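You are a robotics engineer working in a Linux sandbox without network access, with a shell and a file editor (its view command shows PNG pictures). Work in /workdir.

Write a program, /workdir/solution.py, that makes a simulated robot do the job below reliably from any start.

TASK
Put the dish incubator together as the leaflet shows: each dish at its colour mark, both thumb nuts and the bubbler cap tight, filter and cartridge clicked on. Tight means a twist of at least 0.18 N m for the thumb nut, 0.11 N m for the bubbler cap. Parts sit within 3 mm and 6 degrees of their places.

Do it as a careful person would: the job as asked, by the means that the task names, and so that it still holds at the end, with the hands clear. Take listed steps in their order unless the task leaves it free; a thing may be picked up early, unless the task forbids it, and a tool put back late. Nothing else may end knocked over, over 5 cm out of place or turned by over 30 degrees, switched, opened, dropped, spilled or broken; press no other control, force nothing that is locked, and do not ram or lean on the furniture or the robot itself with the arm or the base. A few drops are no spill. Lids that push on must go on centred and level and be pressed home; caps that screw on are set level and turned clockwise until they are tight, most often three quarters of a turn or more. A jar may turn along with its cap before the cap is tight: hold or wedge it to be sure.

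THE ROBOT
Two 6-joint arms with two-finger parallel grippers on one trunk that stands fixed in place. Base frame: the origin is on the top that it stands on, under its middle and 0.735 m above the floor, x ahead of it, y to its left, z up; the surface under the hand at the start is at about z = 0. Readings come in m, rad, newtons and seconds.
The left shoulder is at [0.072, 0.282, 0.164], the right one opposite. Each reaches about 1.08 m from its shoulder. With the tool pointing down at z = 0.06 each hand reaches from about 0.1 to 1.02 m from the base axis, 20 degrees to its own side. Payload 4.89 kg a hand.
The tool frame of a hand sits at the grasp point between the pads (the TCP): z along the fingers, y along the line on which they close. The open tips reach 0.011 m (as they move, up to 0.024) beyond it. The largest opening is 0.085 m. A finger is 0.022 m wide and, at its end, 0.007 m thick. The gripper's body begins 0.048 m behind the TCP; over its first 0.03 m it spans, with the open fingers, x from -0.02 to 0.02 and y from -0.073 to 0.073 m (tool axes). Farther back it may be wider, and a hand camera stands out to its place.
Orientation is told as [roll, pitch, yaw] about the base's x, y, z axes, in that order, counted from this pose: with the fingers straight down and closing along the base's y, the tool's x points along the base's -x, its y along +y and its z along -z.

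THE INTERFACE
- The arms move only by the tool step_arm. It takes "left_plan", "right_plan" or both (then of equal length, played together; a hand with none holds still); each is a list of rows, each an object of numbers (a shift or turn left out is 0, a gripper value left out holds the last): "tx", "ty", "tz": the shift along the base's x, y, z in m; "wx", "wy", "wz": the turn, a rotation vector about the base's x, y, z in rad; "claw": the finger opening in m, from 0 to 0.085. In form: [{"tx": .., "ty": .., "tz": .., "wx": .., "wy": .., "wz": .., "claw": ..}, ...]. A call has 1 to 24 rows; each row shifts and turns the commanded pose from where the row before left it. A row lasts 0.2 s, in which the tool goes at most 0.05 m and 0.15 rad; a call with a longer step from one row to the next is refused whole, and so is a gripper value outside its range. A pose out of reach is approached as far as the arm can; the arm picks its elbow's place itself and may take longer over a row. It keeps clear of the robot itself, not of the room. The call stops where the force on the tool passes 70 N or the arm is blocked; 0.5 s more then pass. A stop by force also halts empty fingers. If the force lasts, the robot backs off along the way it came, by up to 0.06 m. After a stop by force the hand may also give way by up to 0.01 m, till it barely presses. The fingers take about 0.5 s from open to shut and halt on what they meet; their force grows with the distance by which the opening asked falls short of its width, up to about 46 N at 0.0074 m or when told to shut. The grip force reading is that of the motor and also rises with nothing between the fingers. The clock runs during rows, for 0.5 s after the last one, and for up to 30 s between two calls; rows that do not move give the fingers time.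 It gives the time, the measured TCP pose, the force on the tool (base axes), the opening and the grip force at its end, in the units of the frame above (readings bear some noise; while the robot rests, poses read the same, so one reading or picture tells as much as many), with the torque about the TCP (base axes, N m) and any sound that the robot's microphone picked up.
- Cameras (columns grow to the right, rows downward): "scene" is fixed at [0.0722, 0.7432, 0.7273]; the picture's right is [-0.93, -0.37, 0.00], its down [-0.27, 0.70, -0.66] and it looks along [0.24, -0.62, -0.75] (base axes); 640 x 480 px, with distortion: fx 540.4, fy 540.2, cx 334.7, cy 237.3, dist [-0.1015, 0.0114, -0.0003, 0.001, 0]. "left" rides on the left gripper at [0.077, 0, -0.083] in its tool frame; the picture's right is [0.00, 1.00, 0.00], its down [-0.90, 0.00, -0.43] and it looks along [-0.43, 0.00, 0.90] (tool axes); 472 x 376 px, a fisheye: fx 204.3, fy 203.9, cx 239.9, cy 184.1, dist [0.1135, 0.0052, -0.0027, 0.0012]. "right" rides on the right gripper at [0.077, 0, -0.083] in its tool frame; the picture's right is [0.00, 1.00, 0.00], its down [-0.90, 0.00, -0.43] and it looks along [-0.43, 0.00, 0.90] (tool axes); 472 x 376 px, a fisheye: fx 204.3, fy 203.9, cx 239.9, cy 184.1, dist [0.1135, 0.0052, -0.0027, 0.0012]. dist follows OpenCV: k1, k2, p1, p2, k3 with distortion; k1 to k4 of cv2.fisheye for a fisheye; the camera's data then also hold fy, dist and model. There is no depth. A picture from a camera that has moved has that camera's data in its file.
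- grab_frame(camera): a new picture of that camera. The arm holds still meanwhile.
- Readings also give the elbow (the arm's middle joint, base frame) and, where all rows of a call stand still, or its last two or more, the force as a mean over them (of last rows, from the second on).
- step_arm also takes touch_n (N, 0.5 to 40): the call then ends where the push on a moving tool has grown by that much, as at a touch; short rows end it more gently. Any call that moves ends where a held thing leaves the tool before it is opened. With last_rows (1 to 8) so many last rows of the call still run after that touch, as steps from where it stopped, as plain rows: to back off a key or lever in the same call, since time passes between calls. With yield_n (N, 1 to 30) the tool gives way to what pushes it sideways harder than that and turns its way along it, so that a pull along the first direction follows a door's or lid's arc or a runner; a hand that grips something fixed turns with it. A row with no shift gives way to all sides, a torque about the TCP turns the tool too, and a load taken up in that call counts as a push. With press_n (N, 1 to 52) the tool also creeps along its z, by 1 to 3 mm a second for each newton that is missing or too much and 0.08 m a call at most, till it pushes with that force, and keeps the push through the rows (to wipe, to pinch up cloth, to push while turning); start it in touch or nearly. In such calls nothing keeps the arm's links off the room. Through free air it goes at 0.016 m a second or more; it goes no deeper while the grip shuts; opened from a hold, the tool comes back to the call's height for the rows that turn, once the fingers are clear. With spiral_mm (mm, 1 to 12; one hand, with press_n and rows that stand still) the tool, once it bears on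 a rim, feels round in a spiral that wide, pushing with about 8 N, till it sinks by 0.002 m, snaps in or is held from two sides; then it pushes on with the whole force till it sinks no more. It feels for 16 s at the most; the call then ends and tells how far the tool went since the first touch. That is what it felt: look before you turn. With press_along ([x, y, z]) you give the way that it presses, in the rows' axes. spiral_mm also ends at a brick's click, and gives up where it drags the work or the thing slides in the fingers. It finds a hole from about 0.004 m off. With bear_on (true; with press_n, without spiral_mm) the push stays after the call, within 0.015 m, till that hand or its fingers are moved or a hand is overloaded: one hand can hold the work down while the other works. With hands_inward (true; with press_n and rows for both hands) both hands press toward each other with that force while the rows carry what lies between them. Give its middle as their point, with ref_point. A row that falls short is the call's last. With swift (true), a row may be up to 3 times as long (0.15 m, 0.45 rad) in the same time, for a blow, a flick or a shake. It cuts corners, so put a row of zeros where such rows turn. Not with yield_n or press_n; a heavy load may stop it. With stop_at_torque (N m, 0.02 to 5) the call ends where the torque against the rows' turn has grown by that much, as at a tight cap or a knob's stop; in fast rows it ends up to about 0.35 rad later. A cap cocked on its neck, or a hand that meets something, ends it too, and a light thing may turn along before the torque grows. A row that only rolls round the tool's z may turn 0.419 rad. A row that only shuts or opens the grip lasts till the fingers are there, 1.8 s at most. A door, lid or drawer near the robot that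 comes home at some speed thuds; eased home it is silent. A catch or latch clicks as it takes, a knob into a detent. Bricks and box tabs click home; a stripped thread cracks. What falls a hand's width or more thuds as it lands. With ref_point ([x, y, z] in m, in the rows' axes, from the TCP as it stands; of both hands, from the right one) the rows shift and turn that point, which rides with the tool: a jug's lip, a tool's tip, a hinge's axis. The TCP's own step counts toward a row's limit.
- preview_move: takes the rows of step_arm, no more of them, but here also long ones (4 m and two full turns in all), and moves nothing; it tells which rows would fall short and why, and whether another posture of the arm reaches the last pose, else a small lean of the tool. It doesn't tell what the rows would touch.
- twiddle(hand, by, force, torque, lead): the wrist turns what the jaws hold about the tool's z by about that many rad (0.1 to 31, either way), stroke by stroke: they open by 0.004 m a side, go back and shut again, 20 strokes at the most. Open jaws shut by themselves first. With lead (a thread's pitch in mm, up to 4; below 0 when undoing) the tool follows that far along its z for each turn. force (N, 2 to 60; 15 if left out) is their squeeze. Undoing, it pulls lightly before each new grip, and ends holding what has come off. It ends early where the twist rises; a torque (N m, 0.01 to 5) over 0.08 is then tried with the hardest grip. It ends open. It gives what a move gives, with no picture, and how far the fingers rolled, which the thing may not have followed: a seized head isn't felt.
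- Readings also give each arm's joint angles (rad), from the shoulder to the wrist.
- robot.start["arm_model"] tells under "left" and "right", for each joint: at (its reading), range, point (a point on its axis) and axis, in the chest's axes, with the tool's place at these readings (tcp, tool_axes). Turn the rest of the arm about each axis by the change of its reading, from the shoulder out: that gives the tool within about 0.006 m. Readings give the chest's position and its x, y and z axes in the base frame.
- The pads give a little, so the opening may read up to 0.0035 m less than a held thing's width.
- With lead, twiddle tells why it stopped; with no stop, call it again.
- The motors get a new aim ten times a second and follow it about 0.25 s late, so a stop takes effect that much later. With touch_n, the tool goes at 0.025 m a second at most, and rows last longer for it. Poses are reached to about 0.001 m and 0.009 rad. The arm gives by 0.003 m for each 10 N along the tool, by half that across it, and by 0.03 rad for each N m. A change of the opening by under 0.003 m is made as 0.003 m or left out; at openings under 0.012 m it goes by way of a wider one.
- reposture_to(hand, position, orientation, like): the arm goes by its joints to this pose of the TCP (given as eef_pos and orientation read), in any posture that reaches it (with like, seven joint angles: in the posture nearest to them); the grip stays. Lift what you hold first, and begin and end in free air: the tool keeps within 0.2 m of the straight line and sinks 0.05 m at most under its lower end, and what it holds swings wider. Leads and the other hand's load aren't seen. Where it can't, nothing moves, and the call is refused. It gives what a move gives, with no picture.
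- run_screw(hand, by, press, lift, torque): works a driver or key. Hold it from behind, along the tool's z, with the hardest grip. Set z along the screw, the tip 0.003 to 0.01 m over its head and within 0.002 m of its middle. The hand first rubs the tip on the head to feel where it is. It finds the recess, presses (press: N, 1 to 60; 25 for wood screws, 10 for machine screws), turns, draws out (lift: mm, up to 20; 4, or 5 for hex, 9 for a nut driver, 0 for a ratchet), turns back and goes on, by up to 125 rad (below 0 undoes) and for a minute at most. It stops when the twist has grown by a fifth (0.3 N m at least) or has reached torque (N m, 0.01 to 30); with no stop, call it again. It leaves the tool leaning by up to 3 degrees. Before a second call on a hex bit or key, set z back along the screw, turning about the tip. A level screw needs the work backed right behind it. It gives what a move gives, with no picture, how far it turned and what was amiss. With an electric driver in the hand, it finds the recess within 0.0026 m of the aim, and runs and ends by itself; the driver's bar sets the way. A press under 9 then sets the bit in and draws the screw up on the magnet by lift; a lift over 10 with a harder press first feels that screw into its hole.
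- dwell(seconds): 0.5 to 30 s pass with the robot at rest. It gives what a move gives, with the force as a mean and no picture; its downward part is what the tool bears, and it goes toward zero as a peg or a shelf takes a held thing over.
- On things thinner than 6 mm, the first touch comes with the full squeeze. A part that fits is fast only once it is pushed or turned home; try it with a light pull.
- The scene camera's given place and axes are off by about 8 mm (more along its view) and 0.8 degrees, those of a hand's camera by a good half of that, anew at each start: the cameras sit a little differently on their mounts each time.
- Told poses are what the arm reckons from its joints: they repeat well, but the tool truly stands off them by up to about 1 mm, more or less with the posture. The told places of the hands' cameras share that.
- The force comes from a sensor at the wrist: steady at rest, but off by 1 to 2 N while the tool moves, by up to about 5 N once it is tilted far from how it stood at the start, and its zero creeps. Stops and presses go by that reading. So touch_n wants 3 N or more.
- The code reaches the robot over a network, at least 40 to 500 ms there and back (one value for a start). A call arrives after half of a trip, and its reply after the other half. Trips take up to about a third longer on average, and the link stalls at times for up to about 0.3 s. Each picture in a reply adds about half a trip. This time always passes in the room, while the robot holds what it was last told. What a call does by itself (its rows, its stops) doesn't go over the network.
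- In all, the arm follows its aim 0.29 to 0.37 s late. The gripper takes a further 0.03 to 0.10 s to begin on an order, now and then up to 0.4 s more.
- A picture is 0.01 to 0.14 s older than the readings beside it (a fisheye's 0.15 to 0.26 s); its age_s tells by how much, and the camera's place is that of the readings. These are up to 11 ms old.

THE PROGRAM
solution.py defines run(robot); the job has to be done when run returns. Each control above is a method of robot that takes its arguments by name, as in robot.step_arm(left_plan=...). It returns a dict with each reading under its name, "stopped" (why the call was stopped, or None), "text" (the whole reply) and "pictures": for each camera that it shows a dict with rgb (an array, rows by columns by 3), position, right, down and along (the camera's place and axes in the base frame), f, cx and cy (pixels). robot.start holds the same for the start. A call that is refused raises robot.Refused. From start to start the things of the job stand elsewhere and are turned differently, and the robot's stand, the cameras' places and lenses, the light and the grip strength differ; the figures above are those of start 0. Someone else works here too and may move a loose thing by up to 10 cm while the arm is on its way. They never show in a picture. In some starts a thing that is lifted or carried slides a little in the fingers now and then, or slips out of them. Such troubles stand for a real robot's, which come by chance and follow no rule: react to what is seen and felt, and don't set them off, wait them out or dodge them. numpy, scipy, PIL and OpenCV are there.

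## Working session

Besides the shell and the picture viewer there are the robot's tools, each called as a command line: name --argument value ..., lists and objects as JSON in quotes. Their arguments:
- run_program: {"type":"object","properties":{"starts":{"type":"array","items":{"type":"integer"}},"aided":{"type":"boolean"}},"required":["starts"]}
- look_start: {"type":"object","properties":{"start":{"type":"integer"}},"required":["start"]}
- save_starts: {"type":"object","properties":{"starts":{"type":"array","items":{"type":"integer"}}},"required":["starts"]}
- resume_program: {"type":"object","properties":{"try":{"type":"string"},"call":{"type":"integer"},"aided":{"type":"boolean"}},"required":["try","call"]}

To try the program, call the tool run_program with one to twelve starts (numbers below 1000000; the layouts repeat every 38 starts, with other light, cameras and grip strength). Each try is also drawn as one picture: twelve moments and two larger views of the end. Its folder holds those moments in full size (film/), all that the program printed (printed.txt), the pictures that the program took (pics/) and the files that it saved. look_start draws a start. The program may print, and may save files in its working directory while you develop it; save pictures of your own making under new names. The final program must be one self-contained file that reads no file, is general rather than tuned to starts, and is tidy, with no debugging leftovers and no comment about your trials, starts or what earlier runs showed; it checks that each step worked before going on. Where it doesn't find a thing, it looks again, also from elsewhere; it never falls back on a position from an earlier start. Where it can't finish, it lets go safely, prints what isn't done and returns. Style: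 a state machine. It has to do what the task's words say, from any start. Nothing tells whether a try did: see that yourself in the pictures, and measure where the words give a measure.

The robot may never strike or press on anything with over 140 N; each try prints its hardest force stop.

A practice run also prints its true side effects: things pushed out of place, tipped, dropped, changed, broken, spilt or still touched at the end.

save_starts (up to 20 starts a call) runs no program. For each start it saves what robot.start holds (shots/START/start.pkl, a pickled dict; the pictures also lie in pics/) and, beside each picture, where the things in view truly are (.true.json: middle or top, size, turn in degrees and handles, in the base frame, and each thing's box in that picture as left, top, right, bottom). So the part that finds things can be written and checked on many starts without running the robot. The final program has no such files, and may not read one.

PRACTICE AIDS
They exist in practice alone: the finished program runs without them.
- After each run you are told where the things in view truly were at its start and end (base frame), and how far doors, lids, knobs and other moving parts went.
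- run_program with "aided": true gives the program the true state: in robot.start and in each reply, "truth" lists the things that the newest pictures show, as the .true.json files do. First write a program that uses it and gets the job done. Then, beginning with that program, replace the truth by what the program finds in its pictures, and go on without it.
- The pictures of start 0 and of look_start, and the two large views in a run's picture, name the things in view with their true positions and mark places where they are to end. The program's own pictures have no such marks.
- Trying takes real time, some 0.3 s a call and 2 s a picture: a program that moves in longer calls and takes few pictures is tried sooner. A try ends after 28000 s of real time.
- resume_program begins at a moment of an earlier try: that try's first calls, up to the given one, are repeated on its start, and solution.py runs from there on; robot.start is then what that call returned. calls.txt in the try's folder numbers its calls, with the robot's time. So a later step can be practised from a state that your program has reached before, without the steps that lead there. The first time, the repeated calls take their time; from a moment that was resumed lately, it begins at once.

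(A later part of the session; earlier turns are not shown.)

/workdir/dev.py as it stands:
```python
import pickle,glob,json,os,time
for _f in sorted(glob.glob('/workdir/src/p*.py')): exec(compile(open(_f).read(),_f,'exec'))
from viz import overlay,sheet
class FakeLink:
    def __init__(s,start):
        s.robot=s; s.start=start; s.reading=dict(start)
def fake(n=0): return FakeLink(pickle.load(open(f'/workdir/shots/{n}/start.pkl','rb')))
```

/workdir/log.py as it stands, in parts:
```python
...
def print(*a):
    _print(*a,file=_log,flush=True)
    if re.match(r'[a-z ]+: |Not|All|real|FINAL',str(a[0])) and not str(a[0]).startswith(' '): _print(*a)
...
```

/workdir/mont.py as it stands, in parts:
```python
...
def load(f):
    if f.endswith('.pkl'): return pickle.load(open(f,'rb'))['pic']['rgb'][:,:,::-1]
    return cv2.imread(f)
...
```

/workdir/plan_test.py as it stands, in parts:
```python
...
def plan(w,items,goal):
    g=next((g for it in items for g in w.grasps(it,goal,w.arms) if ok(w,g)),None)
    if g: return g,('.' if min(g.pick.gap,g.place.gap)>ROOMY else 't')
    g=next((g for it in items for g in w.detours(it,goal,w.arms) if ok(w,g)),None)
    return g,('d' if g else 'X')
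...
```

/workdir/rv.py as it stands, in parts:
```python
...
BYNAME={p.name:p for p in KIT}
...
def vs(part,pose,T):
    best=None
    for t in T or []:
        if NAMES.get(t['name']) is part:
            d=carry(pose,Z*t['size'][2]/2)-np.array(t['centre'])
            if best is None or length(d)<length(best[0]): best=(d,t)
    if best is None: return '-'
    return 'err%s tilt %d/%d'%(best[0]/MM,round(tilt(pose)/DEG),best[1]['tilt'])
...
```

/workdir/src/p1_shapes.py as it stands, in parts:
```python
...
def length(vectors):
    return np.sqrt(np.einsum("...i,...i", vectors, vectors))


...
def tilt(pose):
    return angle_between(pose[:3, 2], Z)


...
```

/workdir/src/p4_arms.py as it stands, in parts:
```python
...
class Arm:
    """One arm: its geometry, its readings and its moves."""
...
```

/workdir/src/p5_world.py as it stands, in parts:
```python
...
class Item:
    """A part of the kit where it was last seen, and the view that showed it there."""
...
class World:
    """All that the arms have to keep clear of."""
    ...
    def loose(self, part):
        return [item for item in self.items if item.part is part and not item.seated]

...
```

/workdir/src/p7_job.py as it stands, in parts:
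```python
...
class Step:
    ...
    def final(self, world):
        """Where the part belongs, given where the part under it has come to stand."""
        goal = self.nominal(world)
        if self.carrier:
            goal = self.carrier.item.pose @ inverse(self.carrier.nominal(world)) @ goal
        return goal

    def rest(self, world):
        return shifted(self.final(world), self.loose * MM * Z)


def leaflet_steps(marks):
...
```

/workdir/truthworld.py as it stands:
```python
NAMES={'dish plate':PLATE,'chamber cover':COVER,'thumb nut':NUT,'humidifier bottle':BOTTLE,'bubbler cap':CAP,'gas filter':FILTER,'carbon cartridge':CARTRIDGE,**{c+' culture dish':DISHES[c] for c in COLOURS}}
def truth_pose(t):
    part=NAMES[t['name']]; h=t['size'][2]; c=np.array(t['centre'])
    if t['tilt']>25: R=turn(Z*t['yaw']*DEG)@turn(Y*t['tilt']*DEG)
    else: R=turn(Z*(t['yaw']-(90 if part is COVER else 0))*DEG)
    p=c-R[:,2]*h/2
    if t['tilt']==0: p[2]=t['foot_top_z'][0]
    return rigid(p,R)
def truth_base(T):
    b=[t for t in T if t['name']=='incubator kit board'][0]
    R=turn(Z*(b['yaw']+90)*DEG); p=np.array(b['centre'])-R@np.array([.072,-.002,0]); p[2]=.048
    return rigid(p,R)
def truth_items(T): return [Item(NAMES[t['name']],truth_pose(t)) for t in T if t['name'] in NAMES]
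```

run_program --starts '[52,53,54,55,56,57,58,59,60,61,62,63]' --aided true

```text
start 52: the program ran to its end; ended at 82 s after 42 calls; force stops 0; side effects: none; picture: runs/025_start52/film.png
truly, at the start (base frame, m): dish plate middle [0.434, -0.062, 0.015], turned 112.0 degrees; dish plate middle [0.151, 0.23, 0.015], turned -130.0 degrees; blue culture dish middle [0.29, -0.396, 0.015], turned 3.0 degrees; red culture dish middle [0.341, -0.301, 0.015], turned -78.0 degrees; green culture dish middle [0.355, -0.365, 0.015], turned -78.0 degrees; yellow culture dish middle [0.259, -0.333, 0.015], turned -21.0 degrees; chamber cover middle [0.14, 0.084, 0.037], turned -172.0 degrees; humidifier bottle middle [0.471, -0.134, 0.042], turned 154.0 degrees; thumb nut middle [0.314, -0.47, 0.015], turned 112.0 degrees; thumb nut middle [0.357, -0.448, 0.015], turned 129.0 degrees; bubbler cap middle [0.498, -0.427, 0.025], turned 156.0 degrees; gas filter middle [0.421, -0.35, 0.024], turned -78.0 degrees; carbon cartridge middle [0.529, -0.31, 0.021], turned 176.0 degrees; incubator leaflet middle [0.603, -0.05, 0.133], turned -78.0 degrees; incubator base middle [0.269, -0.123, 0.055], turned -78.0 degrees; incubator kit board middle [0.34, -0.107, 0.023], turned -78.0 degrees
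truly, at the end (base frame, m): dish plate middle [0.434, -0.062, 0.015], turned 112.0 degrees; dish plate middle [0.151, 0.23, 0.015], turned -130.0 degrees; blue culture dish middle [0.29, -0.396, 0.015], turned 3.0 degrees; red culture dish middle [0.341, -0.301, 0.015], turned -78.0 degrees; green culture dish middle [0.355, -0.365, 0.015], turned -78.0 degrees; yellow culture dish middle [0.259, -0.333, 0.015], turned -21.0 degrees; chamber cover middle [0.14, 0.084, 0.037], turned -172.0 degrees; humidifier bottle middle [0.471, -0.134, 0.042], turned 154.0 degrees; thumb nut middle [0.314, -0.47, 0.015], turned 112.0 degrees; thumb nut middle [0.357, -0.448, 0.015], turned 129.0 degrees; bubbler cap middle [0.498, -0.427, 0.025], turned 156.0 degrees; gas filter middle [0.421, -0.35, 0.024], turned -78.0 degrees; carbon cartridge middle [0.529, -0.31, 0.021], turned 176.0 degrees; incubator base middle [0.269, -0.123, 0.055], turned -78.0 degrees; incubator kit board middle [0.34, -0.107, 0.023], turned -78.0 degrees
still missing: []
real 118 s, calls 42, pictures 14

start 53: the program ran to its end; ended at 72 s after 45 calls; force stops 0; side effects: none; picture: runs/025_start53/film.png
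truly, at the start (base frame, m): dish plate middle [0.422, 0.148, 0.015], turned 66.0 degrees; dish plate middle [0.263, 0.387, 0.015], turned 178.0 degrees; blue culture dish middle [0.166, -0.184, 0.015], turned -131.0 degrees; red culture dish middle [0.254, -0.138, 0.015], turned -99.0 degrees; green culture dish middle [0.244, -0.202, 0.015], turned -99.0 degrees; yellow culture dish middle [0.189, -0.128, 0.015], turned -99.0 degrees; chamber cover middle [0.441, 0.377, 0.037], turned 76.0 degrees; humidifier bottle middle [0.033, -0.277, 0.034], turned 28.0 degrees; thumb nut middle [0.197, -0.312, 0.015], turned 158.0 degrees; thumb nut middle [0.233, -0.268, 0.015], turned -99.0 degrees; bubbler cap middle [0.362, -0.256, 0.025], turned -53.0 degrees; gas filter middle [0.305, -0.187, 0.024], turned -15.0 degrees; carbon cartridge middle [0.35, -0.206, 0.021], turned 148.0 degrees; incubator leaflet middle [0.589, 0.002, 0.133], turned -99.0 degrees; incubator kit board middle [0.322, 0.044, 0.023], turned -99.0 degrees
truly, at the end (base frame, m): dish plate middle [0.422, 0.148, 0.015], turned 66.0 degrees; dish plate middle [0.263, 0.387, 0.015], turned 178.0 degrees; blue culture dish middle [0.166, -0.184, 0.015], turned -131.0 degrees; red culture dish middle [0.254, -0.138, 0.015], turned -99.0 degrees; green culture dish middle [0.244, -0.202, 0.015], turned -99.0 degrees; yellow culture dish middle [0.189, -0.128, 0.015], turned -99.0 degrees; chamber cover middle [0.441, 0.377, 0.037], turned 76.0 degrees; humidifier bottle middle [0.033, -0.277, 0.034], turned 28.0 degrees; thumb nut middle [0.197, -0.312, 0.015], turned 158.0 degrees; thumb nut middle [0.233, -0.268, 0.015], turned -99.0 degrees; bubbler cap middle [0.362, -0.256, 0.025], turned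 -53.0 degrees; gas filter middle [0.305, -0.187, 0.024], turned -15.0 degrees; carbon cartridge middle [0.35, -0.206, 0.021], turned 148.0 degrees; incubator leaflet middle [0.589, 0.002, 0.133], turned -99.0 degrees; incubator kit board middle [0.322, 0.044, 0.023], turned -99.0 degrees; incubator base middle [0.251, 0.055, 0.055], turned -99.0 degrees
still missing: []
real 114 s, calls 45, pictures 15

start 54: the program ran to its end; ended at 68 s after 41 calls; force stops 0; side effects: none; picture: runs/025_start54/film.png
truly, at the start (base frame, m): dish plate middle [0.233, 0.084, 0.015], turned -77.0 degrees; dish plate middle [0.202, 0.248, 0.015], turned 2.0 degrees; blue culture dish middle [0.289, -0.409, 0.015], turned -10.0 degrees; red culture dish middle [0.334, -0.299, 0.015], turned -80.0 degrees; green culture dish middle [0.345, -0.363, 0.015], turned -80.0 degrees; yellow culture dish middle [0.27, -0.31, 0.015], turned -80.0 degrees; chamber cover middle [0.368, 0.153, 0.037], turned -80.0 degrees; humidifier bottle middle [0.452, -0.102, 0.042], turned -77.0 degrees; thumb nut middle [0.302, -0.475, 0.015], turned 105.0 degrees; thumb nut middle [0.356, -0.429, 0.015], turned -80.0 degrees; bubbler cap middle [0.509, -0.415, 0.025], turned 0.0 degrees; gas filter middle [0.401, -0.338, 0.024], turned -82.0 degrees; carbon cartridge middle [0.459, -0.348, 0.021], turned -66.0 degrees; incubator leaflet middle [0.607, -0.051, 0.133], turned -80.0 degrees; incubator kit board middle [0.341, -0.105, 0.023], turned -80.0 degrees; incubator base middle [0.27, -0.117, 0.055], turned -80.0 degrees
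truly, at the end (base frame, m): dish plate middle [0.233, 0.084, 0.015], turned -77.0 degrees; dish plate middle [0.202, 0.248, 0.015], turned 2.0 degrees; blue culture dish middle [0.289, -0.409, 0.015], turned -10.0 degrees; red culture dish middle [0.334, -0.299, 0.015], turned -80.0 degrees; green culture dish middle [0.345, -0.363, 0.015], turned -80.0 degrees; yellow culture dish middle [0.27, -0.31, 0.015], turned -80.0 degrees; chamber cover middle [0.368, 0.153, 0.037], turned -80.0 degrees; humidifier bottle middle [0.452, -0.102, 0.042], turned -77.0 degrees; thumb nut middle [0.302, -0.475, 0.015], turned 105.0 degrees; thumb nut middle [0.356, -0.429, 0.015], turned -80.0 degrees; bubbler cap middle [0.509, -0.415, 0.025], turned 0.0 degrees; gas filter middle [0.401, -0.338, 0.024], turned -82.0 degrees; carbon cartridge middle [0.459, -0.348, 0.021], turned -66.0 degrees; incubator base middle [0.27, -0.117, 0.055], turned -80.0 degrees; incubator kit board middle [0.341, -0.105, 0.023], turned -80.0 degrees; incubator leaflet middle [0.607, -0.051, 0.133], turned -80.0 degrees
still missing: []
real 122 s, calls 41, pictures 14

start 55: the program ran to its end; ended at 102 s after 42 calls; force stops 0; side effects: none; picture: runs/025_start55/film.png
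truly, at the start (base frame, m): dish plate middle [0.175, 0.071, 0.015], turned 112.0 degrees; dish plate middle [0.145, 0.241, 0.015], turned 29.0 degrees; blue culture dish middle [0.291, -0.359, 0.015], turned -77.0 degrees; red culture dish middle [0.368, -0.281, 0.015], turned 72.0 degrees; green culture dish middle [0.354, -0.344, 0.015], turned -77.0 degrees; yellow culture dish middle [0.276, -0.296, 0.015], turned -77.0 degrees; chamber cover middle [0.345, 0.173, 0.037], turned -77.0 degrees; humidifier bottle middle [0.398, 0.045, 0.042], turned 72.0 degrees; thumb nut middle [0.299, -0.451, 0.015], turned -151.0 degrees; thumb nut middle [0.349, -0.413, 0.015], turned -113.0 degrees; bubbler cap middle [0.436, -0.425, 0.025], turned 161.0 degrees; gas filter middle [0.42, -0.328, 0.024], turned -77.0 degrees; carbon cartridge middle [0.533, -0.314, 0.021], turned -55.0 degrees; incubator leaflet middle [0.597, -0.025, 0.133], turned -77.0 degrees; incubator kit board middle [0.335, -0.087, 0.023], turned -77.0 degrees; incubator base middle [0.264, -0.103, 0.055], turned -77.0 degrees
truly, at the end (base frame, m): dish plate middle [0.175, 0.071, 0.015], turned 112.0 degrees; dish plate middle [0.145, 0.241, 0.015], turned 29.0 degrees; blue culture dish middle [0.291, -0.359, 0.015], turned -77.0 degrees; red culture dish middle [0.368, -0.281, 0.015], turned 72.0 degrees; green culture dish middle [0.354, -0.344, 0.015], turned -77.0 degrees; yellow culture dish middle [0.276, -0.296, 0.015], turned -77.0 degrees; chamber cover middle [0.345, 0.173, 0.037], turned -77.0 degrees; humidifier bottle middle [0.398, 0.045, 0.042], turned 72.0 degrees; thumb nut middle [0.299, -0.451, 0.015], turned -151.0 degrees; thumb nut middle [0.349, -0.413, 0.015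], turned -113.0 degrees; bubbler cap middle [0.436, -0.425, 0.025], turned 161.0 degrees; gas filter middle [0.42, -0.328, 0.024], turned -77.0 degrees; carbon cartridge middle [0.533, -0.314, 0.021], turned -55.0 degrees; incubator base middle [0.264, -0.103, 0.055], turned -77.0 degrees; incubator kit board middle [0.335, -0.087, 0.023], turned -77.0 degrees
still missing: []
real 167 s, calls 42, pictures 14

start 56: the program ran to its end; ended at 83 s after 39 calls; force stops 0; side effects: none; picture: runs/025_start56/film.png
truly, at the start (base frame, m): dish plate middle [0.27, 0.119, 0.015], turned -85.0 degrees; dish plate middle [0.189, 0.257, 0.015], turned 54.0 degrees; blue culture dish middle [0.254, -0.341, 0.015], turned -88.0 degrees; red culture dish middle [0.317, -0.26, 0.015], turned 16.0 degrees; green culture dish middle [0.319, -0.339, 0.015], turned -88.0 degrees; yellow culture dish middle [0.236, -0.263, 0.015], turned -8.0 degrees; chamber cover middle [0.413, 0.169, 0.037], turned -88.0 degrees; humidifier bottle middle [0.481, -0.217, 0.042], turned -172.0 degrees; thumb nut middle [0.305, -0.46, 0.015], turned 47.0 degrees; thumb nut middle [0.372, -0.392, 0.015], turned 160.0 degrees; bubbler cap middle [0.456, -0.358, 0.025], turned 135.0 degrees; gas filter middle [0.387, -0.337, 0.024], turned -88.0 degrees; carbon cartridge middle [0.428, -0.292, 0.021], turned 95.0 degrees; incubator leaflet middle [0.621, -0.075, 0.133], turned -88.0 degrees; incubator kit board middle [0.351, -0.083, 0.023], turned -88.0 degrees
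truly, at the end (base frame, m): dish plate middle [0.27, 0.119, 0.015], turned -85.0 degrees; dish plate middle [0.189, 0.257, 0.015], turned 54.0 degrees; blue culture dish middle [0.254, -0.341, 0.015], turned -88.0 degrees; red culture dish middle [0.317, -0.26, 0.015], turned 16.0 degrees; green culture dish middle [0.319, -0.339, 0.015], turned -88.0 degrees; yellow culture dish middle [0.236, -0.263, 0.015], turned -8.0 degrees; chamber cover middle [0.413, 0.169, 0.037], turned -88.0 degrees; humidifier bottle middle [0.481, -0.217, 0.042], turned -172.0 degrees; thumb nut middle [0.305, -0.46, 0.015], turned 47.0 degrees; thumb nut middle [0.372, -0.392, 0.015], turned 160.0 degrees; bubbler cap middle [0.456, -0.358, 0.025], turned 135.0 degrees; gas filter middle [0.387, -0.337, 0.024], turned -88.0 degrees; carbon cartridge middle [0.428, -0.292, 0.021], turned 95.0 degrees; incubator base middle [0.279, -0.085, 0.055], turned -88.0 degrees; incubator kit board middle [0.351, -0.083, 0.023], turned -88.0 degrees; incubator leaflet middle [0.621, -0.075, 0.133], turned -88.0 degrees
still missing: []
real 128 s, calls 39, pictures 13

start 57: the program ran to its end; ended at 74 s after 42 calls; force stops 0; side effects: none; picture: runs/025_start57/film.png
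truly, at the start (base frame, m): dish plate middle [0.432, 0.225, 0.015], turned -9.0 degrees; dish plate middle [0.294, 0.46, 0.015], turned 95.0 degrees; blue culture dish middle [0.199, -0.197, 0.015], turned 64.0 degrees; red culture dish middle [0.314, -0.104, 0.015], turned 99.0 degrees; green culture dish middle [0.306, -0.207, 0.015], turned 83.0 degrees; yellow culture dish middle [0.211, -0.087, 0.015], turned -92.0 degrees; chamber cover middle [0.466, 0.424, 0.037], turned -143.0 degrees; humidifier bottle middle [0.455, 0.118, 0.042], turned -144.0 degrees; thumb nut middle [0.206, -0.27, 0.015], turned -140.0 degrees; thumb nut middle [0.288, -0.267, 0.015], turned -150.0 degrees; bubbler cap middle [0.426, -0.249, 0.025], turned -166.0 degrees; gas filter middle [0.342, -0.157, 0.024], turned -92.0 degrees; carbon cartridge middle [0.391, -0.189, 0.021], turned -161.0 degrees; incubator leaflet middle [0.593, 0.088, 0.133], turned -92.0 degrees; incubator kit board middle [0.324, 0.099, 0.023], turned -92.0 degrees
truly, at the end (base frame, m): dish plate middle [0.432, 0.225, 0.015], turned -9.0 degrees; dish plate middle [0.294, 0.46, 0.015], turned 95.0 degrees; blue culture dish middle [0.199, -0.197, 0.015], turned 64.0 degrees; red culture dish middle [0.314, -0.104, 0.015], turned 99.0 degrees; green culture dish middle [0.306, -0.207, 0.015], turned 83.0 degrees; yellow culture dish middle [0.211, -0.087, 0.015], turned -92.0 degrees; chamber cover middle [0.466, 0.424, 0.037], turned -143.0 degrees; humidifier bottle middle [0.455, 0.118, 0.042], turned -144.0 degrees; thumb nut middle [0.206, -0.27, 0.015], turned -140.0 degrees; thumb nut middle [0.288, -0.267, 0.015], turned -150.0 degrees; bubbler cap middle [0.426, -0.249, 0.025], turned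 -166.0 degrees; gas filter middle [0.342, -0.157, 0.024], turned -92.0 degrees; carbon cartridge middle [0.391, -0.189, 0.021], turned -161.0 degrees; incubator base middle [0.252, 0.101, 0.055], turned -92.0 degrees; incubator kit board middle [0.324, 0.099, 0.023], turned -92.0 degrees
still missing: []
real 123 s, calls 42, pictures 14

start 58: the program ran to its end; ended at 72 s after 42 calls; force stops 0; side effects: none; picture: runs/025_start58/film.png
truly, at the start (base frame, m): dish plate middle [0.304, 0.23, 0.015], turned -93.0 degrees; dish plate middle [0.259, 0.365, 0.015], turned -115.0 degrees; blue culture dish middle [0.212, -0.23, 0.015], turned 76.0 degrees; red culture dish middle [0.343, -0.17, 0.015], turned 48.0 degrees; green culture dish middle [0.341, -0.286, 0.015], turned -39.0 degrees; yellow culture dish middle [0.251, -0.163, 0.015], turned 129.0 degrees; chamber cover middle [0.512, 0.322, 0.037], turned 25.0 degrees; humidifier bottle middle [0.424, -0.095, 0.042], turned -26.0 degrees; thumb nut middle [0.198, -0.306, 0.015], turned -62.0 degrees; thumb nut middle [0.292, -0.336, 0.015], turned 96.0 degrees; bubbler cap middle [0.365, -0.352, 0.025], turned -161.0 degrees; gas filter middle [0.407, -0.227, 0.024], turned -146.0 degrees; carbon cartridge middle [0.468, -0.211, 0.021], turned 133.0 degrees; incubator leaflet middle [0.627, -0.008, 0.133], turned -96.0 degrees; incubator kit board middle [0.359, 0.019, 0.023], turned -96.0 degrees; incubator base middle [0.287, 0.026, 0.055], turned -96.0 degrees
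truly, at the end (base frame, m): dish plate middle [0.304, 0.23, 0.015], turned -93.0 degrees; dish plate middle [0.259, 0.365, 0.015], turned -115.0 degrees; blue culture dish middle [0.212, -0.23, 0.015], turned 76.0 degrees; red culture dish middle [0.343, -0.17, 0.015], turned 48.0 degrees; green culture dish middle [0.341, -0.286, 0.015], turned -39.0 degrees; yellow culture dish middle [0.251, -0.163, 0.015], turned 129.0 degrees; chamber cover middle [0.512, 0.322, 0.037], turned 25.0 degrees; humidifier bottle middle [0.424, -0.095, 0.042], turned -26.0 degrees; thumb nut middle [0.198, -0.306, 0.015], turned -62.0 degrees; thumb nut middle [0.292, -0.336, 0.015], turned 96.0 degrees; bubbler cap middle [0.365, -0.352, 0.025], turned -161.0 degrees; gas filter middle [0.407, -0.227, 0.024], turned -146.0 degrees; carbon cartridge middle [0.468, -0.211, 0.021], turned 133.0 degrees; incubator base middle [0.287, 0.026, 0.055], turned -96.0 degrees; incubator kit board middle [0.359, 0.019, 0.023], turned -96.0 degrees; incubator leaflet middle [0.627, -0.008, 0.133], turned -96.0 degrees
still missing: []
real 121 s, calls 42, pictures 14

start 59: the program ran to its end; ended at 79 s after 42 calls; force stops 0; side effects: none; picture: runs/025_start59/film.png
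truly, at the start (base frame, m): dish plate middle [0.16, 0.146, 0.013], turned 97.0 degrees; dish plate middle [0.176, 0.276, 0.015], turned 172.0 degrees; blue culture dish middle [0.268, -0.286, 0.015], turned -84.0 degrees; red culture dish middle [0.327, -0.206, 0.015], turned 152.0 degrees; green culture dish middle [0.333, -0.279, 0.015], turned -84.0 degrees; yellow culture dish middle [0.238, -0.217, 0.015], turned -160.0 degrees; chamber cover middle [0.387, 0.235, 0.037], turned -84.0 degrees; humidifier bottle middle [0.424, 0.06, 0.042], turned 53.0 degrees; thumb nut middle [0.291, -0.399, 0.015], turned 28.0 degrees; thumb nut middle [0.381, -0.373, 0.015], turned 109.0 degrees; bubbler cap middle [0.513, -0.307, 0.025], turned -70.0 degrees; gas filter middle [0.39, -0.253, 0.024], turned 163.0 degrees; carbon cartridge middle [0.483, -0.221, 0.021], turned -158.0 degrees; incubator leaflet middle [0.613, 0.009, 0.133], turned -84.0 degrees; incubator kit board middle [0.345, -0.021, 0.023], turned -84.0 degrees; incubator base middle [0.273, -0.029, 0.055], turned -84.0 degrees
truly, at the end (base frame, m): dish plate middle [0.16, 0.146, 0.013], turned 97.0 degrees; dish plate middle [0.176, 0.276, 0.015], turned 172.0 degrees; blue culture dish middle [0.268, -0.286, 0.015], turned -84.0 degrees; red culture dish middle [0.327, -0.206, 0.015], turned 152.0 degrees; green culture dish middle [0.333, -0.279, 0.015], turned -84.0 degrees; yellow culture dish middle [0.238, -0.217, 0.015], turned -160.0 degrees; chamber cover middle [0.387, 0.235, 0.037], turned -84.0 degrees; humidifier bottle middle [0.424, 0.06, 0.042], turned 53.0 degrees; thumb nut middle [0.291, -0.399, 0.015], turned 28.0 degrees; thumb nut middle [0.381, -0.373, 0.015], turned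 109.0 degrees; bubbler cap middle [0.513, -0.307, 0.025], turned -70.0 degrees; gas filter middle [0.39, -0.253, 0.024], turned 163.0 degrees; carbon cartridge middle [0.483, -0.221, 0.021], turned -158.0 degrees; incubator base middle [0.273, -0.029, 0.055], turned -84.0 degrees; incubator kit board middle [0.345, -0.021, 0.023], turned -84.0 degrees
still missing: ['thumb nut']
real 145 s, calls 42, pictures 14

start 60: the program ran to its end; ended at 66 s after 39 calls; force stops 0; side effects: none; picture: runs/025_start60/film.png
truly, at the start (base frame, m): dish plate middle [0.399, -0.031, 0.015], turned -77.0 degrees; dish plate middle [0.394, 0.164, 0.015], turned 27.0 degrees; blue culture dish middle [0.276, -0.292, 0.015], turned -77.0 degrees; red culture dish middle [0.325, -0.214, 0.015], turned -77.0 degrees; green culture dish middle [0.339, -0.277, 0.015], turned -77.0 degrees; yellow culture dish middle [0.236, -0.224, 0.015], turned -110.0 degrees; chamber cover middle [0.351, 0.324, 0.037], turned 44.0 degrees; humidifier bottle middle [0.4, -0.337, 0.042], turned 22.0 degrees; thumb nut middle [0.307, -0.34, 0.015], turned -48.0 degrees; thumb nut middle [0.354, -0.342, 0.015], turned -77.0 degrees; bubbler cap middle [0.525, -0.324, 0.025], turned 16.0 degrees; gas filter middle [0.405, -0.262, 0.024], turned -77.0 degrees; carbon cartridge middle [0.492, -0.211, 0.021], turned -38.0 degrees; incubator leaflet middle [0.585, 0.04, 0.133], turned -77.0 degrees; incubator kit board middle [0.322, -0.02, 0.023], turned -77.0 degrees
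truly, at the end (base frame, m): dish plate middle [0.399, -0.031, 0.015], turned -77.0 degrees; dish plate middle [0.394, 0.164, 0.015], turned 27.0 degrees; blue culture dish middle [0.276, -0.292, 0.015], turned -77.0 degrees; red culture dish middle [0.325, -0.214, 0.015], turned -77.0 degrees; green culture dish middle [0.339, -0.277, 0.015], turned -77.0 degrees; yellow culture dish middle [0.236, -0.224, 0.015], turned -110.0 degrees; chamber cover middle [0.351, 0.324, 0.037], turned 44.0 degrees; humidifier bottle middle [0.4, -0.337, 0.042], turned 22.0 degrees; thumb nut middle [0.307, -0.34, 0.015], turned -48.0 degrees; thumb nut middle [0.354, -0.342, 0.015], turned -77.0 degrees; bubbler cap middle [0.525, -0.324, 0.025], turned 16.0 degrees; gas filter middle [0.405, -0.262, 0.024], turned -77.0 degrees; carbon cartridge middle [0.492, -0.211, 0.021], turned -38.0 degrees; incubator leaflet middle [0.585, 0.04, 0.133], turned -77.0 degrees; incubator kit board middle [0.322, -0.02, 0.023], turned -77.0 degrees; incubator base middle [0.252, -0.036, 0.055], turned -77.0 degrees
still missing: []
real 114 s, calls 39, pictures 13

start 61: the program ran to its end; ended at 79 s after 42 calls; force stops 0; side effects: none; picture: runs/025_start61/film.png
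truly, at the start (base frame, m): dish plate middle [0.398, -0.031, 0.015], turned -9.0 degrees; dish plate middle [0.242, 0.368, 0.015], turned 129.0 degrees; blue culture dish middle [0.212, -0.21, 0.015], turned -91.0 degrees; red culture dish middle [0.278, -0.146, 0.015], turned -91.0 degrees; green culture dish middle [0.299, -0.242, 0.015], turned 81.0 degrees; yellow culture dish middle [0.213, -0.145, 0.015], turned -91.0 degrees; chamber cover middle [0.394, 0.293, 0.037], turned -91.0 degrees; humidifier bottle middle [0.414, 0.148, 0.042], turned 150.0 degrees; thumb nut middle [0.186, -0.268, 0.015], turned -31.0 degrees; thumb nut middle [0.303, -0.294, 0.015], turned 160.0 degrees; bubbler cap middle [0.427, -0.265, 0.025], turned -148.0 degrees; gas filter middle [0.364, -0.227, 0.024], turned 4.0 degrees; carbon cartridge middle [0.417, -0.213, 0.037], turned -91.0 degrees; incubator leaflet middle [0.59, 0.04, 0.133], turned -91.0 degrees; incubator kit board middle [0.321, 0.044, 0.023], turned -91.0 degrees; incubator base middle [0.249, 0.045, 0.055], turned -91.0 degrees
truly, at the end (base frame, m): dish plate middle [0.398, -0.031, 0.015], turned -9.0 degrees; dish plate middle [0.242, 0.368, 0.015], turned 129.0 degrees; blue culture dish middle [0.212, -0.21, 0.015], turned -91.0 degrees; red culture dish middle [0.278, -0.146, 0.015], turned -91.0 degrees; green culture dish middle [0.299, -0.242, 0.015], turned 81.0 degrees; yellow culture dish middle [0.213, -0.145, 0.015], turned -91.0 degrees; chamber cover middle [0.394, 0.293, 0.037], turned -91.0 degrees; humidifier bottle middle [0.414, 0.148, 0.042], turned 150.0 degrees; thumb nut middle [0.186, -0.268, 0.015], turned -31.0 degrees; thumb nut middle [0.303, -0.294, 0.015], turned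 160.0 degrees; bubbler cap middle [0.427, -0.265, 0.025], turned -148.0 degrees; gas filter middle [0.364, -0.227, 0.024], turned 4.0 degrees; carbon cartridge middle [0.417, -0.213, 0.037], turned -91.0 degrees; incubator base middle [0.249, 0.045, 0.055], turned -91.0 degrees; incubator kit board middle [0.321, 0.044, 0.023], turned -91.0 degrees
still missing: []
real 130 s, calls 42, pictures 14

start 62: the program ran to its end; ended at 82 s after 42 calls; force stops 0; side effects: none; picture: runs/025_start62/film.png
truly, at the start (base frame, m): dish plate middle [0.226, 0.229, 0.015], turned -88.0 degrees; dish plate middle [0.203, 0.376, 0.015], turned 63.0 degrees; blue culture dish middle [0.286, -0.221, 0.015], turned -84.0 degrees; red culture dish middle [0.383, -0.139, 0.015], turned -51.0 degrees; green culture dish middle [0.351, -0.213, 0.015], turned -84.0 degrees; yellow culture dish middle [0.273, -0.148, 0.015], turned 53.0 degrees; chamber cover middle [0.432, 0.361, 0.037], turned 174.0 degrees; humidifier bottle middle [0.419, 0.052, 0.042], turned -14.0 degrees; thumb nut middle [0.318, -0.314, 0.015], turned 32.0 degrees; thumb nut middle [0.396, -0.296, 0.015], turned 108.0 degrees; bubbler cap middle [0.509, -0.306, 0.025], turned 6.0 degrees; gas filter middle [0.435, -0.213, 0.024], turned 138.0 degrees; carbon cartridge middle [0.528, -0.151, 0.021], turned 88.0 degrees; incubator leaflet middle [0.63, 0.075, 0.133], turned -84.0 degrees; incubator kit board middle [0.362, 0.045, 0.023], turned -84.0 degrees; incubator base middle [0.29, 0.036, 0.055], turned -84.0 degrees
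truly, at the end (base frame, m): dish plate middle [0.226, 0.229, 0.015], turned -88.0 degrees; dish plate middle [0.203, 0.376, 0.015], turned 63.0 degrees; blue culture dish middle [0.286, -0.221, 0.015], turned -84.0 degrees; red culture dish middle [0.383, -0.139, 0.015], turned -51.0 degrees; green culture dish middle [0.351, -0.213, 0.015], turned -84.0 degrees; yellow culture dish middle [0.273, -0.148, 0.015], turned 53.0 degrees; chamber cover middle [0.432, 0.361, 0.037], turned 174.0 degrees; humidifier bottle middle [0.419, 0.052, 0.042], turned -14.0 degrees; thumb nut middle [0.318, -0.314, 0.015], turned 32.0 degrees; thumb nut middle [0.396, -0.296, 0.015], turned 108.0 degrees; bubbler cap middle [0.509, -0.306, 0.025], turned 6.0 degrees; gas filter middle [0.435, -0.213, 0.024], turned 138.0 degrees; carbon cartridge middle [0.528, -0.151, 0.021], turned 88.0 degrees; incubator base middle [0.29, 0.036, 0.055], turned -84.0 degrees; incubator kit board middle [0.362, 0.045, 0.023], turned -84.0 degrees
still missing: []
real 134 s, calls 42, pictures 14

start 63: the program ran to its end; ended at 71 s after 42 calls; force stops 0; side effects: none; picture: runs/025_start63/film.png
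truly, at the start (base frame, m): dish plate middle [0.409, -0.078, 0.015], turned -128.0 degrees; dish plate middle [0.198, 0.217, 0.015], turned -139.0 degrees; blue culture dish middle [0.203, -0.255, 0.015], turned -93.0 degrees; red culture dish middle [0.271, -0.193, 0.015], turned -93.0 degrees; green culture dish middle [0.268, -0.258, 0.015], turned -93.0 degrees; yellow culture dish middle [0.206, -0.19, 0.015], turned -93.0 degrees; chamber cover middle [0.465, 0.308, 0.037], turned -26.0 degrees; humidifier bottle middle [0.451, -0.19, 0.042], turned 11.0 degrees; thumb nut middle [0.211, -0.363, 0.015], turned 45.0 degrees; thumb nut middle [0.27, -0.375, 0.015], turned -170.0 degrees; bubbler cap middle [0.338, -0.307, 0.025], turned 84.0 degrees; gas filter middle [0.345, -0.237, 0.024], turned -133.0 degrees; carbon cartridge middle [0.453, -0.256, 0.021], turned 110.0 degrees; incubator leaflet middle [0.59, -0.018, 0.133], turned -93.0 degrees; incubator kit board middle [0.32, -0.005, 0.023], turned -93.0 degrees; incubator base middle [0.249, -0.002, 0.055], turned -93.0 degrees
truly, at the end (base frame, m): dish plate middle [0.409, -0.078, 0.015], turned -128.0 degrees; dish plate middle [0.198, 0.217, 0.015], turned -139.0 degrees; blue culture dish middle [0.203, -0.255, 0.015], turned -93.0 degrees; red culture dish middle [0.271, -0.193, 0.015], turned -93.0 degrees; green culture dish middle [0.268, -0.258, 0.015], turned -93.0 degrees; yellow culture dish middle [0.206, -0.19, 0.015], turned -93.0 degrees; chamber cover middle [0.465, 0.308, 0.037], turned -26.0 degrees; humidifier bottle middle [0.451, -0.19, 0.042], turned 11.0 degrees; thumb nut middle [0.211, -0.363, 0.015], turned 45.0 degrees; thumb nut middle [0.27, -0.375, 0.015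], turned -170.0 degrees; bubbler cap middle [0.338, -0.307, 0.025], turned 84.0 degrees; gas filter middle [0.345, -0.237, 0.024], turned -133.0 degrees; carbon cartridge middle [0.453, -0.256, 0.021], turned 110.0 degrees; incubator base middle [0.249, -0.002, 0.055], turned -93.0 degrees; incubator kit board middle [0.32, -0.005, 0.023], turned -93.0 degrees; incubator leaflet middle [0.59, -0.018, 0.133], turned -93.0 degrees
still missing: []
real 129 s, calls 42, pictures 14
```

```bash
cd /workdir; cat > plan2.py <<'EOF'
"""plan the whole job offline from the states saved by survey runs"""
from rv import *
from plan_test import plan
import sys
def load_state(d):
    S=pickle.load(open(sorted(glob.glob(d+'/s*.pkl'))[0],'rb')); L=fake(0); L.start['arm_model']=S['model']
    w=World([Arm(L,'left'),Arm(L,'right')]); w.base,w.bench,w.leaflet_shift=S['base'],S['bench'],S['shift']
    for a in w.arms: L.reading[a.side+'_eef_pos']=a.rest[:3,3]
    w.items=[Item(BYNAME[n],p) for n,p,_ in S['items']]; T=[]
    for f in sorted(glob.glob(d+'/v*.pkl'))[2:]: T+=pickle.load(open(f,'rb'))['truth']
    return w,S,T
if __name__=='__main__':
  np.set_printoptions(precision=1)
  for d in sys.argv[1:]:
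    w,S,T=load_state(d); n=int(d.split('start')[1]); out=''; bad=[]
    for i in w.items:
        r=vs(i.part,i.pose,T); v=[float(x) for x in __import__('re').findall(r'-?[0-9.]+',r)] if r!='-' else [99]*5
        if length(np.array(v[:3]))>4 or abs(v[3]-v[4])>5: bad.append((i.part.name,r))
    for s in leaflet_steps(S['marks']):
        its=w.loose(s.part); goal=s.rest(w)
        if not its: out+=' ?'; it=Item(s.part,goal); w.items.append(it)
        else:
            g,c=plan(w,sorted(its,key=lambda i:tilt(i.pose)),goal); out+=c if c=='.' else ' %s:%s '%(s.part.name,c); it=g.item if g else its[0]
        s.item=it; it.seated=True; it.pose=s.final(w)
    print(n,n%38,out,bad,flush=True)
EOF
python3 plan2.py runs/025*; python3 rv.py 025_start53 1 6 13
```

```text
52 14 .......... bubbler cap:d .. [('cover', 'err[11.9  2.4 -0. ] tilt 0/0')]
53 15 .......... bubbler cap:d .. [('bottle', 'err[171.2 226.2  27.7] tilt 7/0')]
54 16 ............. []
55 17 ............. []
56 18 ............. [('cartridge', 'err[-0.4  2.9 -4.2] tilt 82/90')]
57 19 ............. []
58 20 ............. []
59 21 ........ ?.... []
60 22 ............. []
61 23 ............. []
62 24 ............ cartridge:d  []
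63 25 ............. []
```

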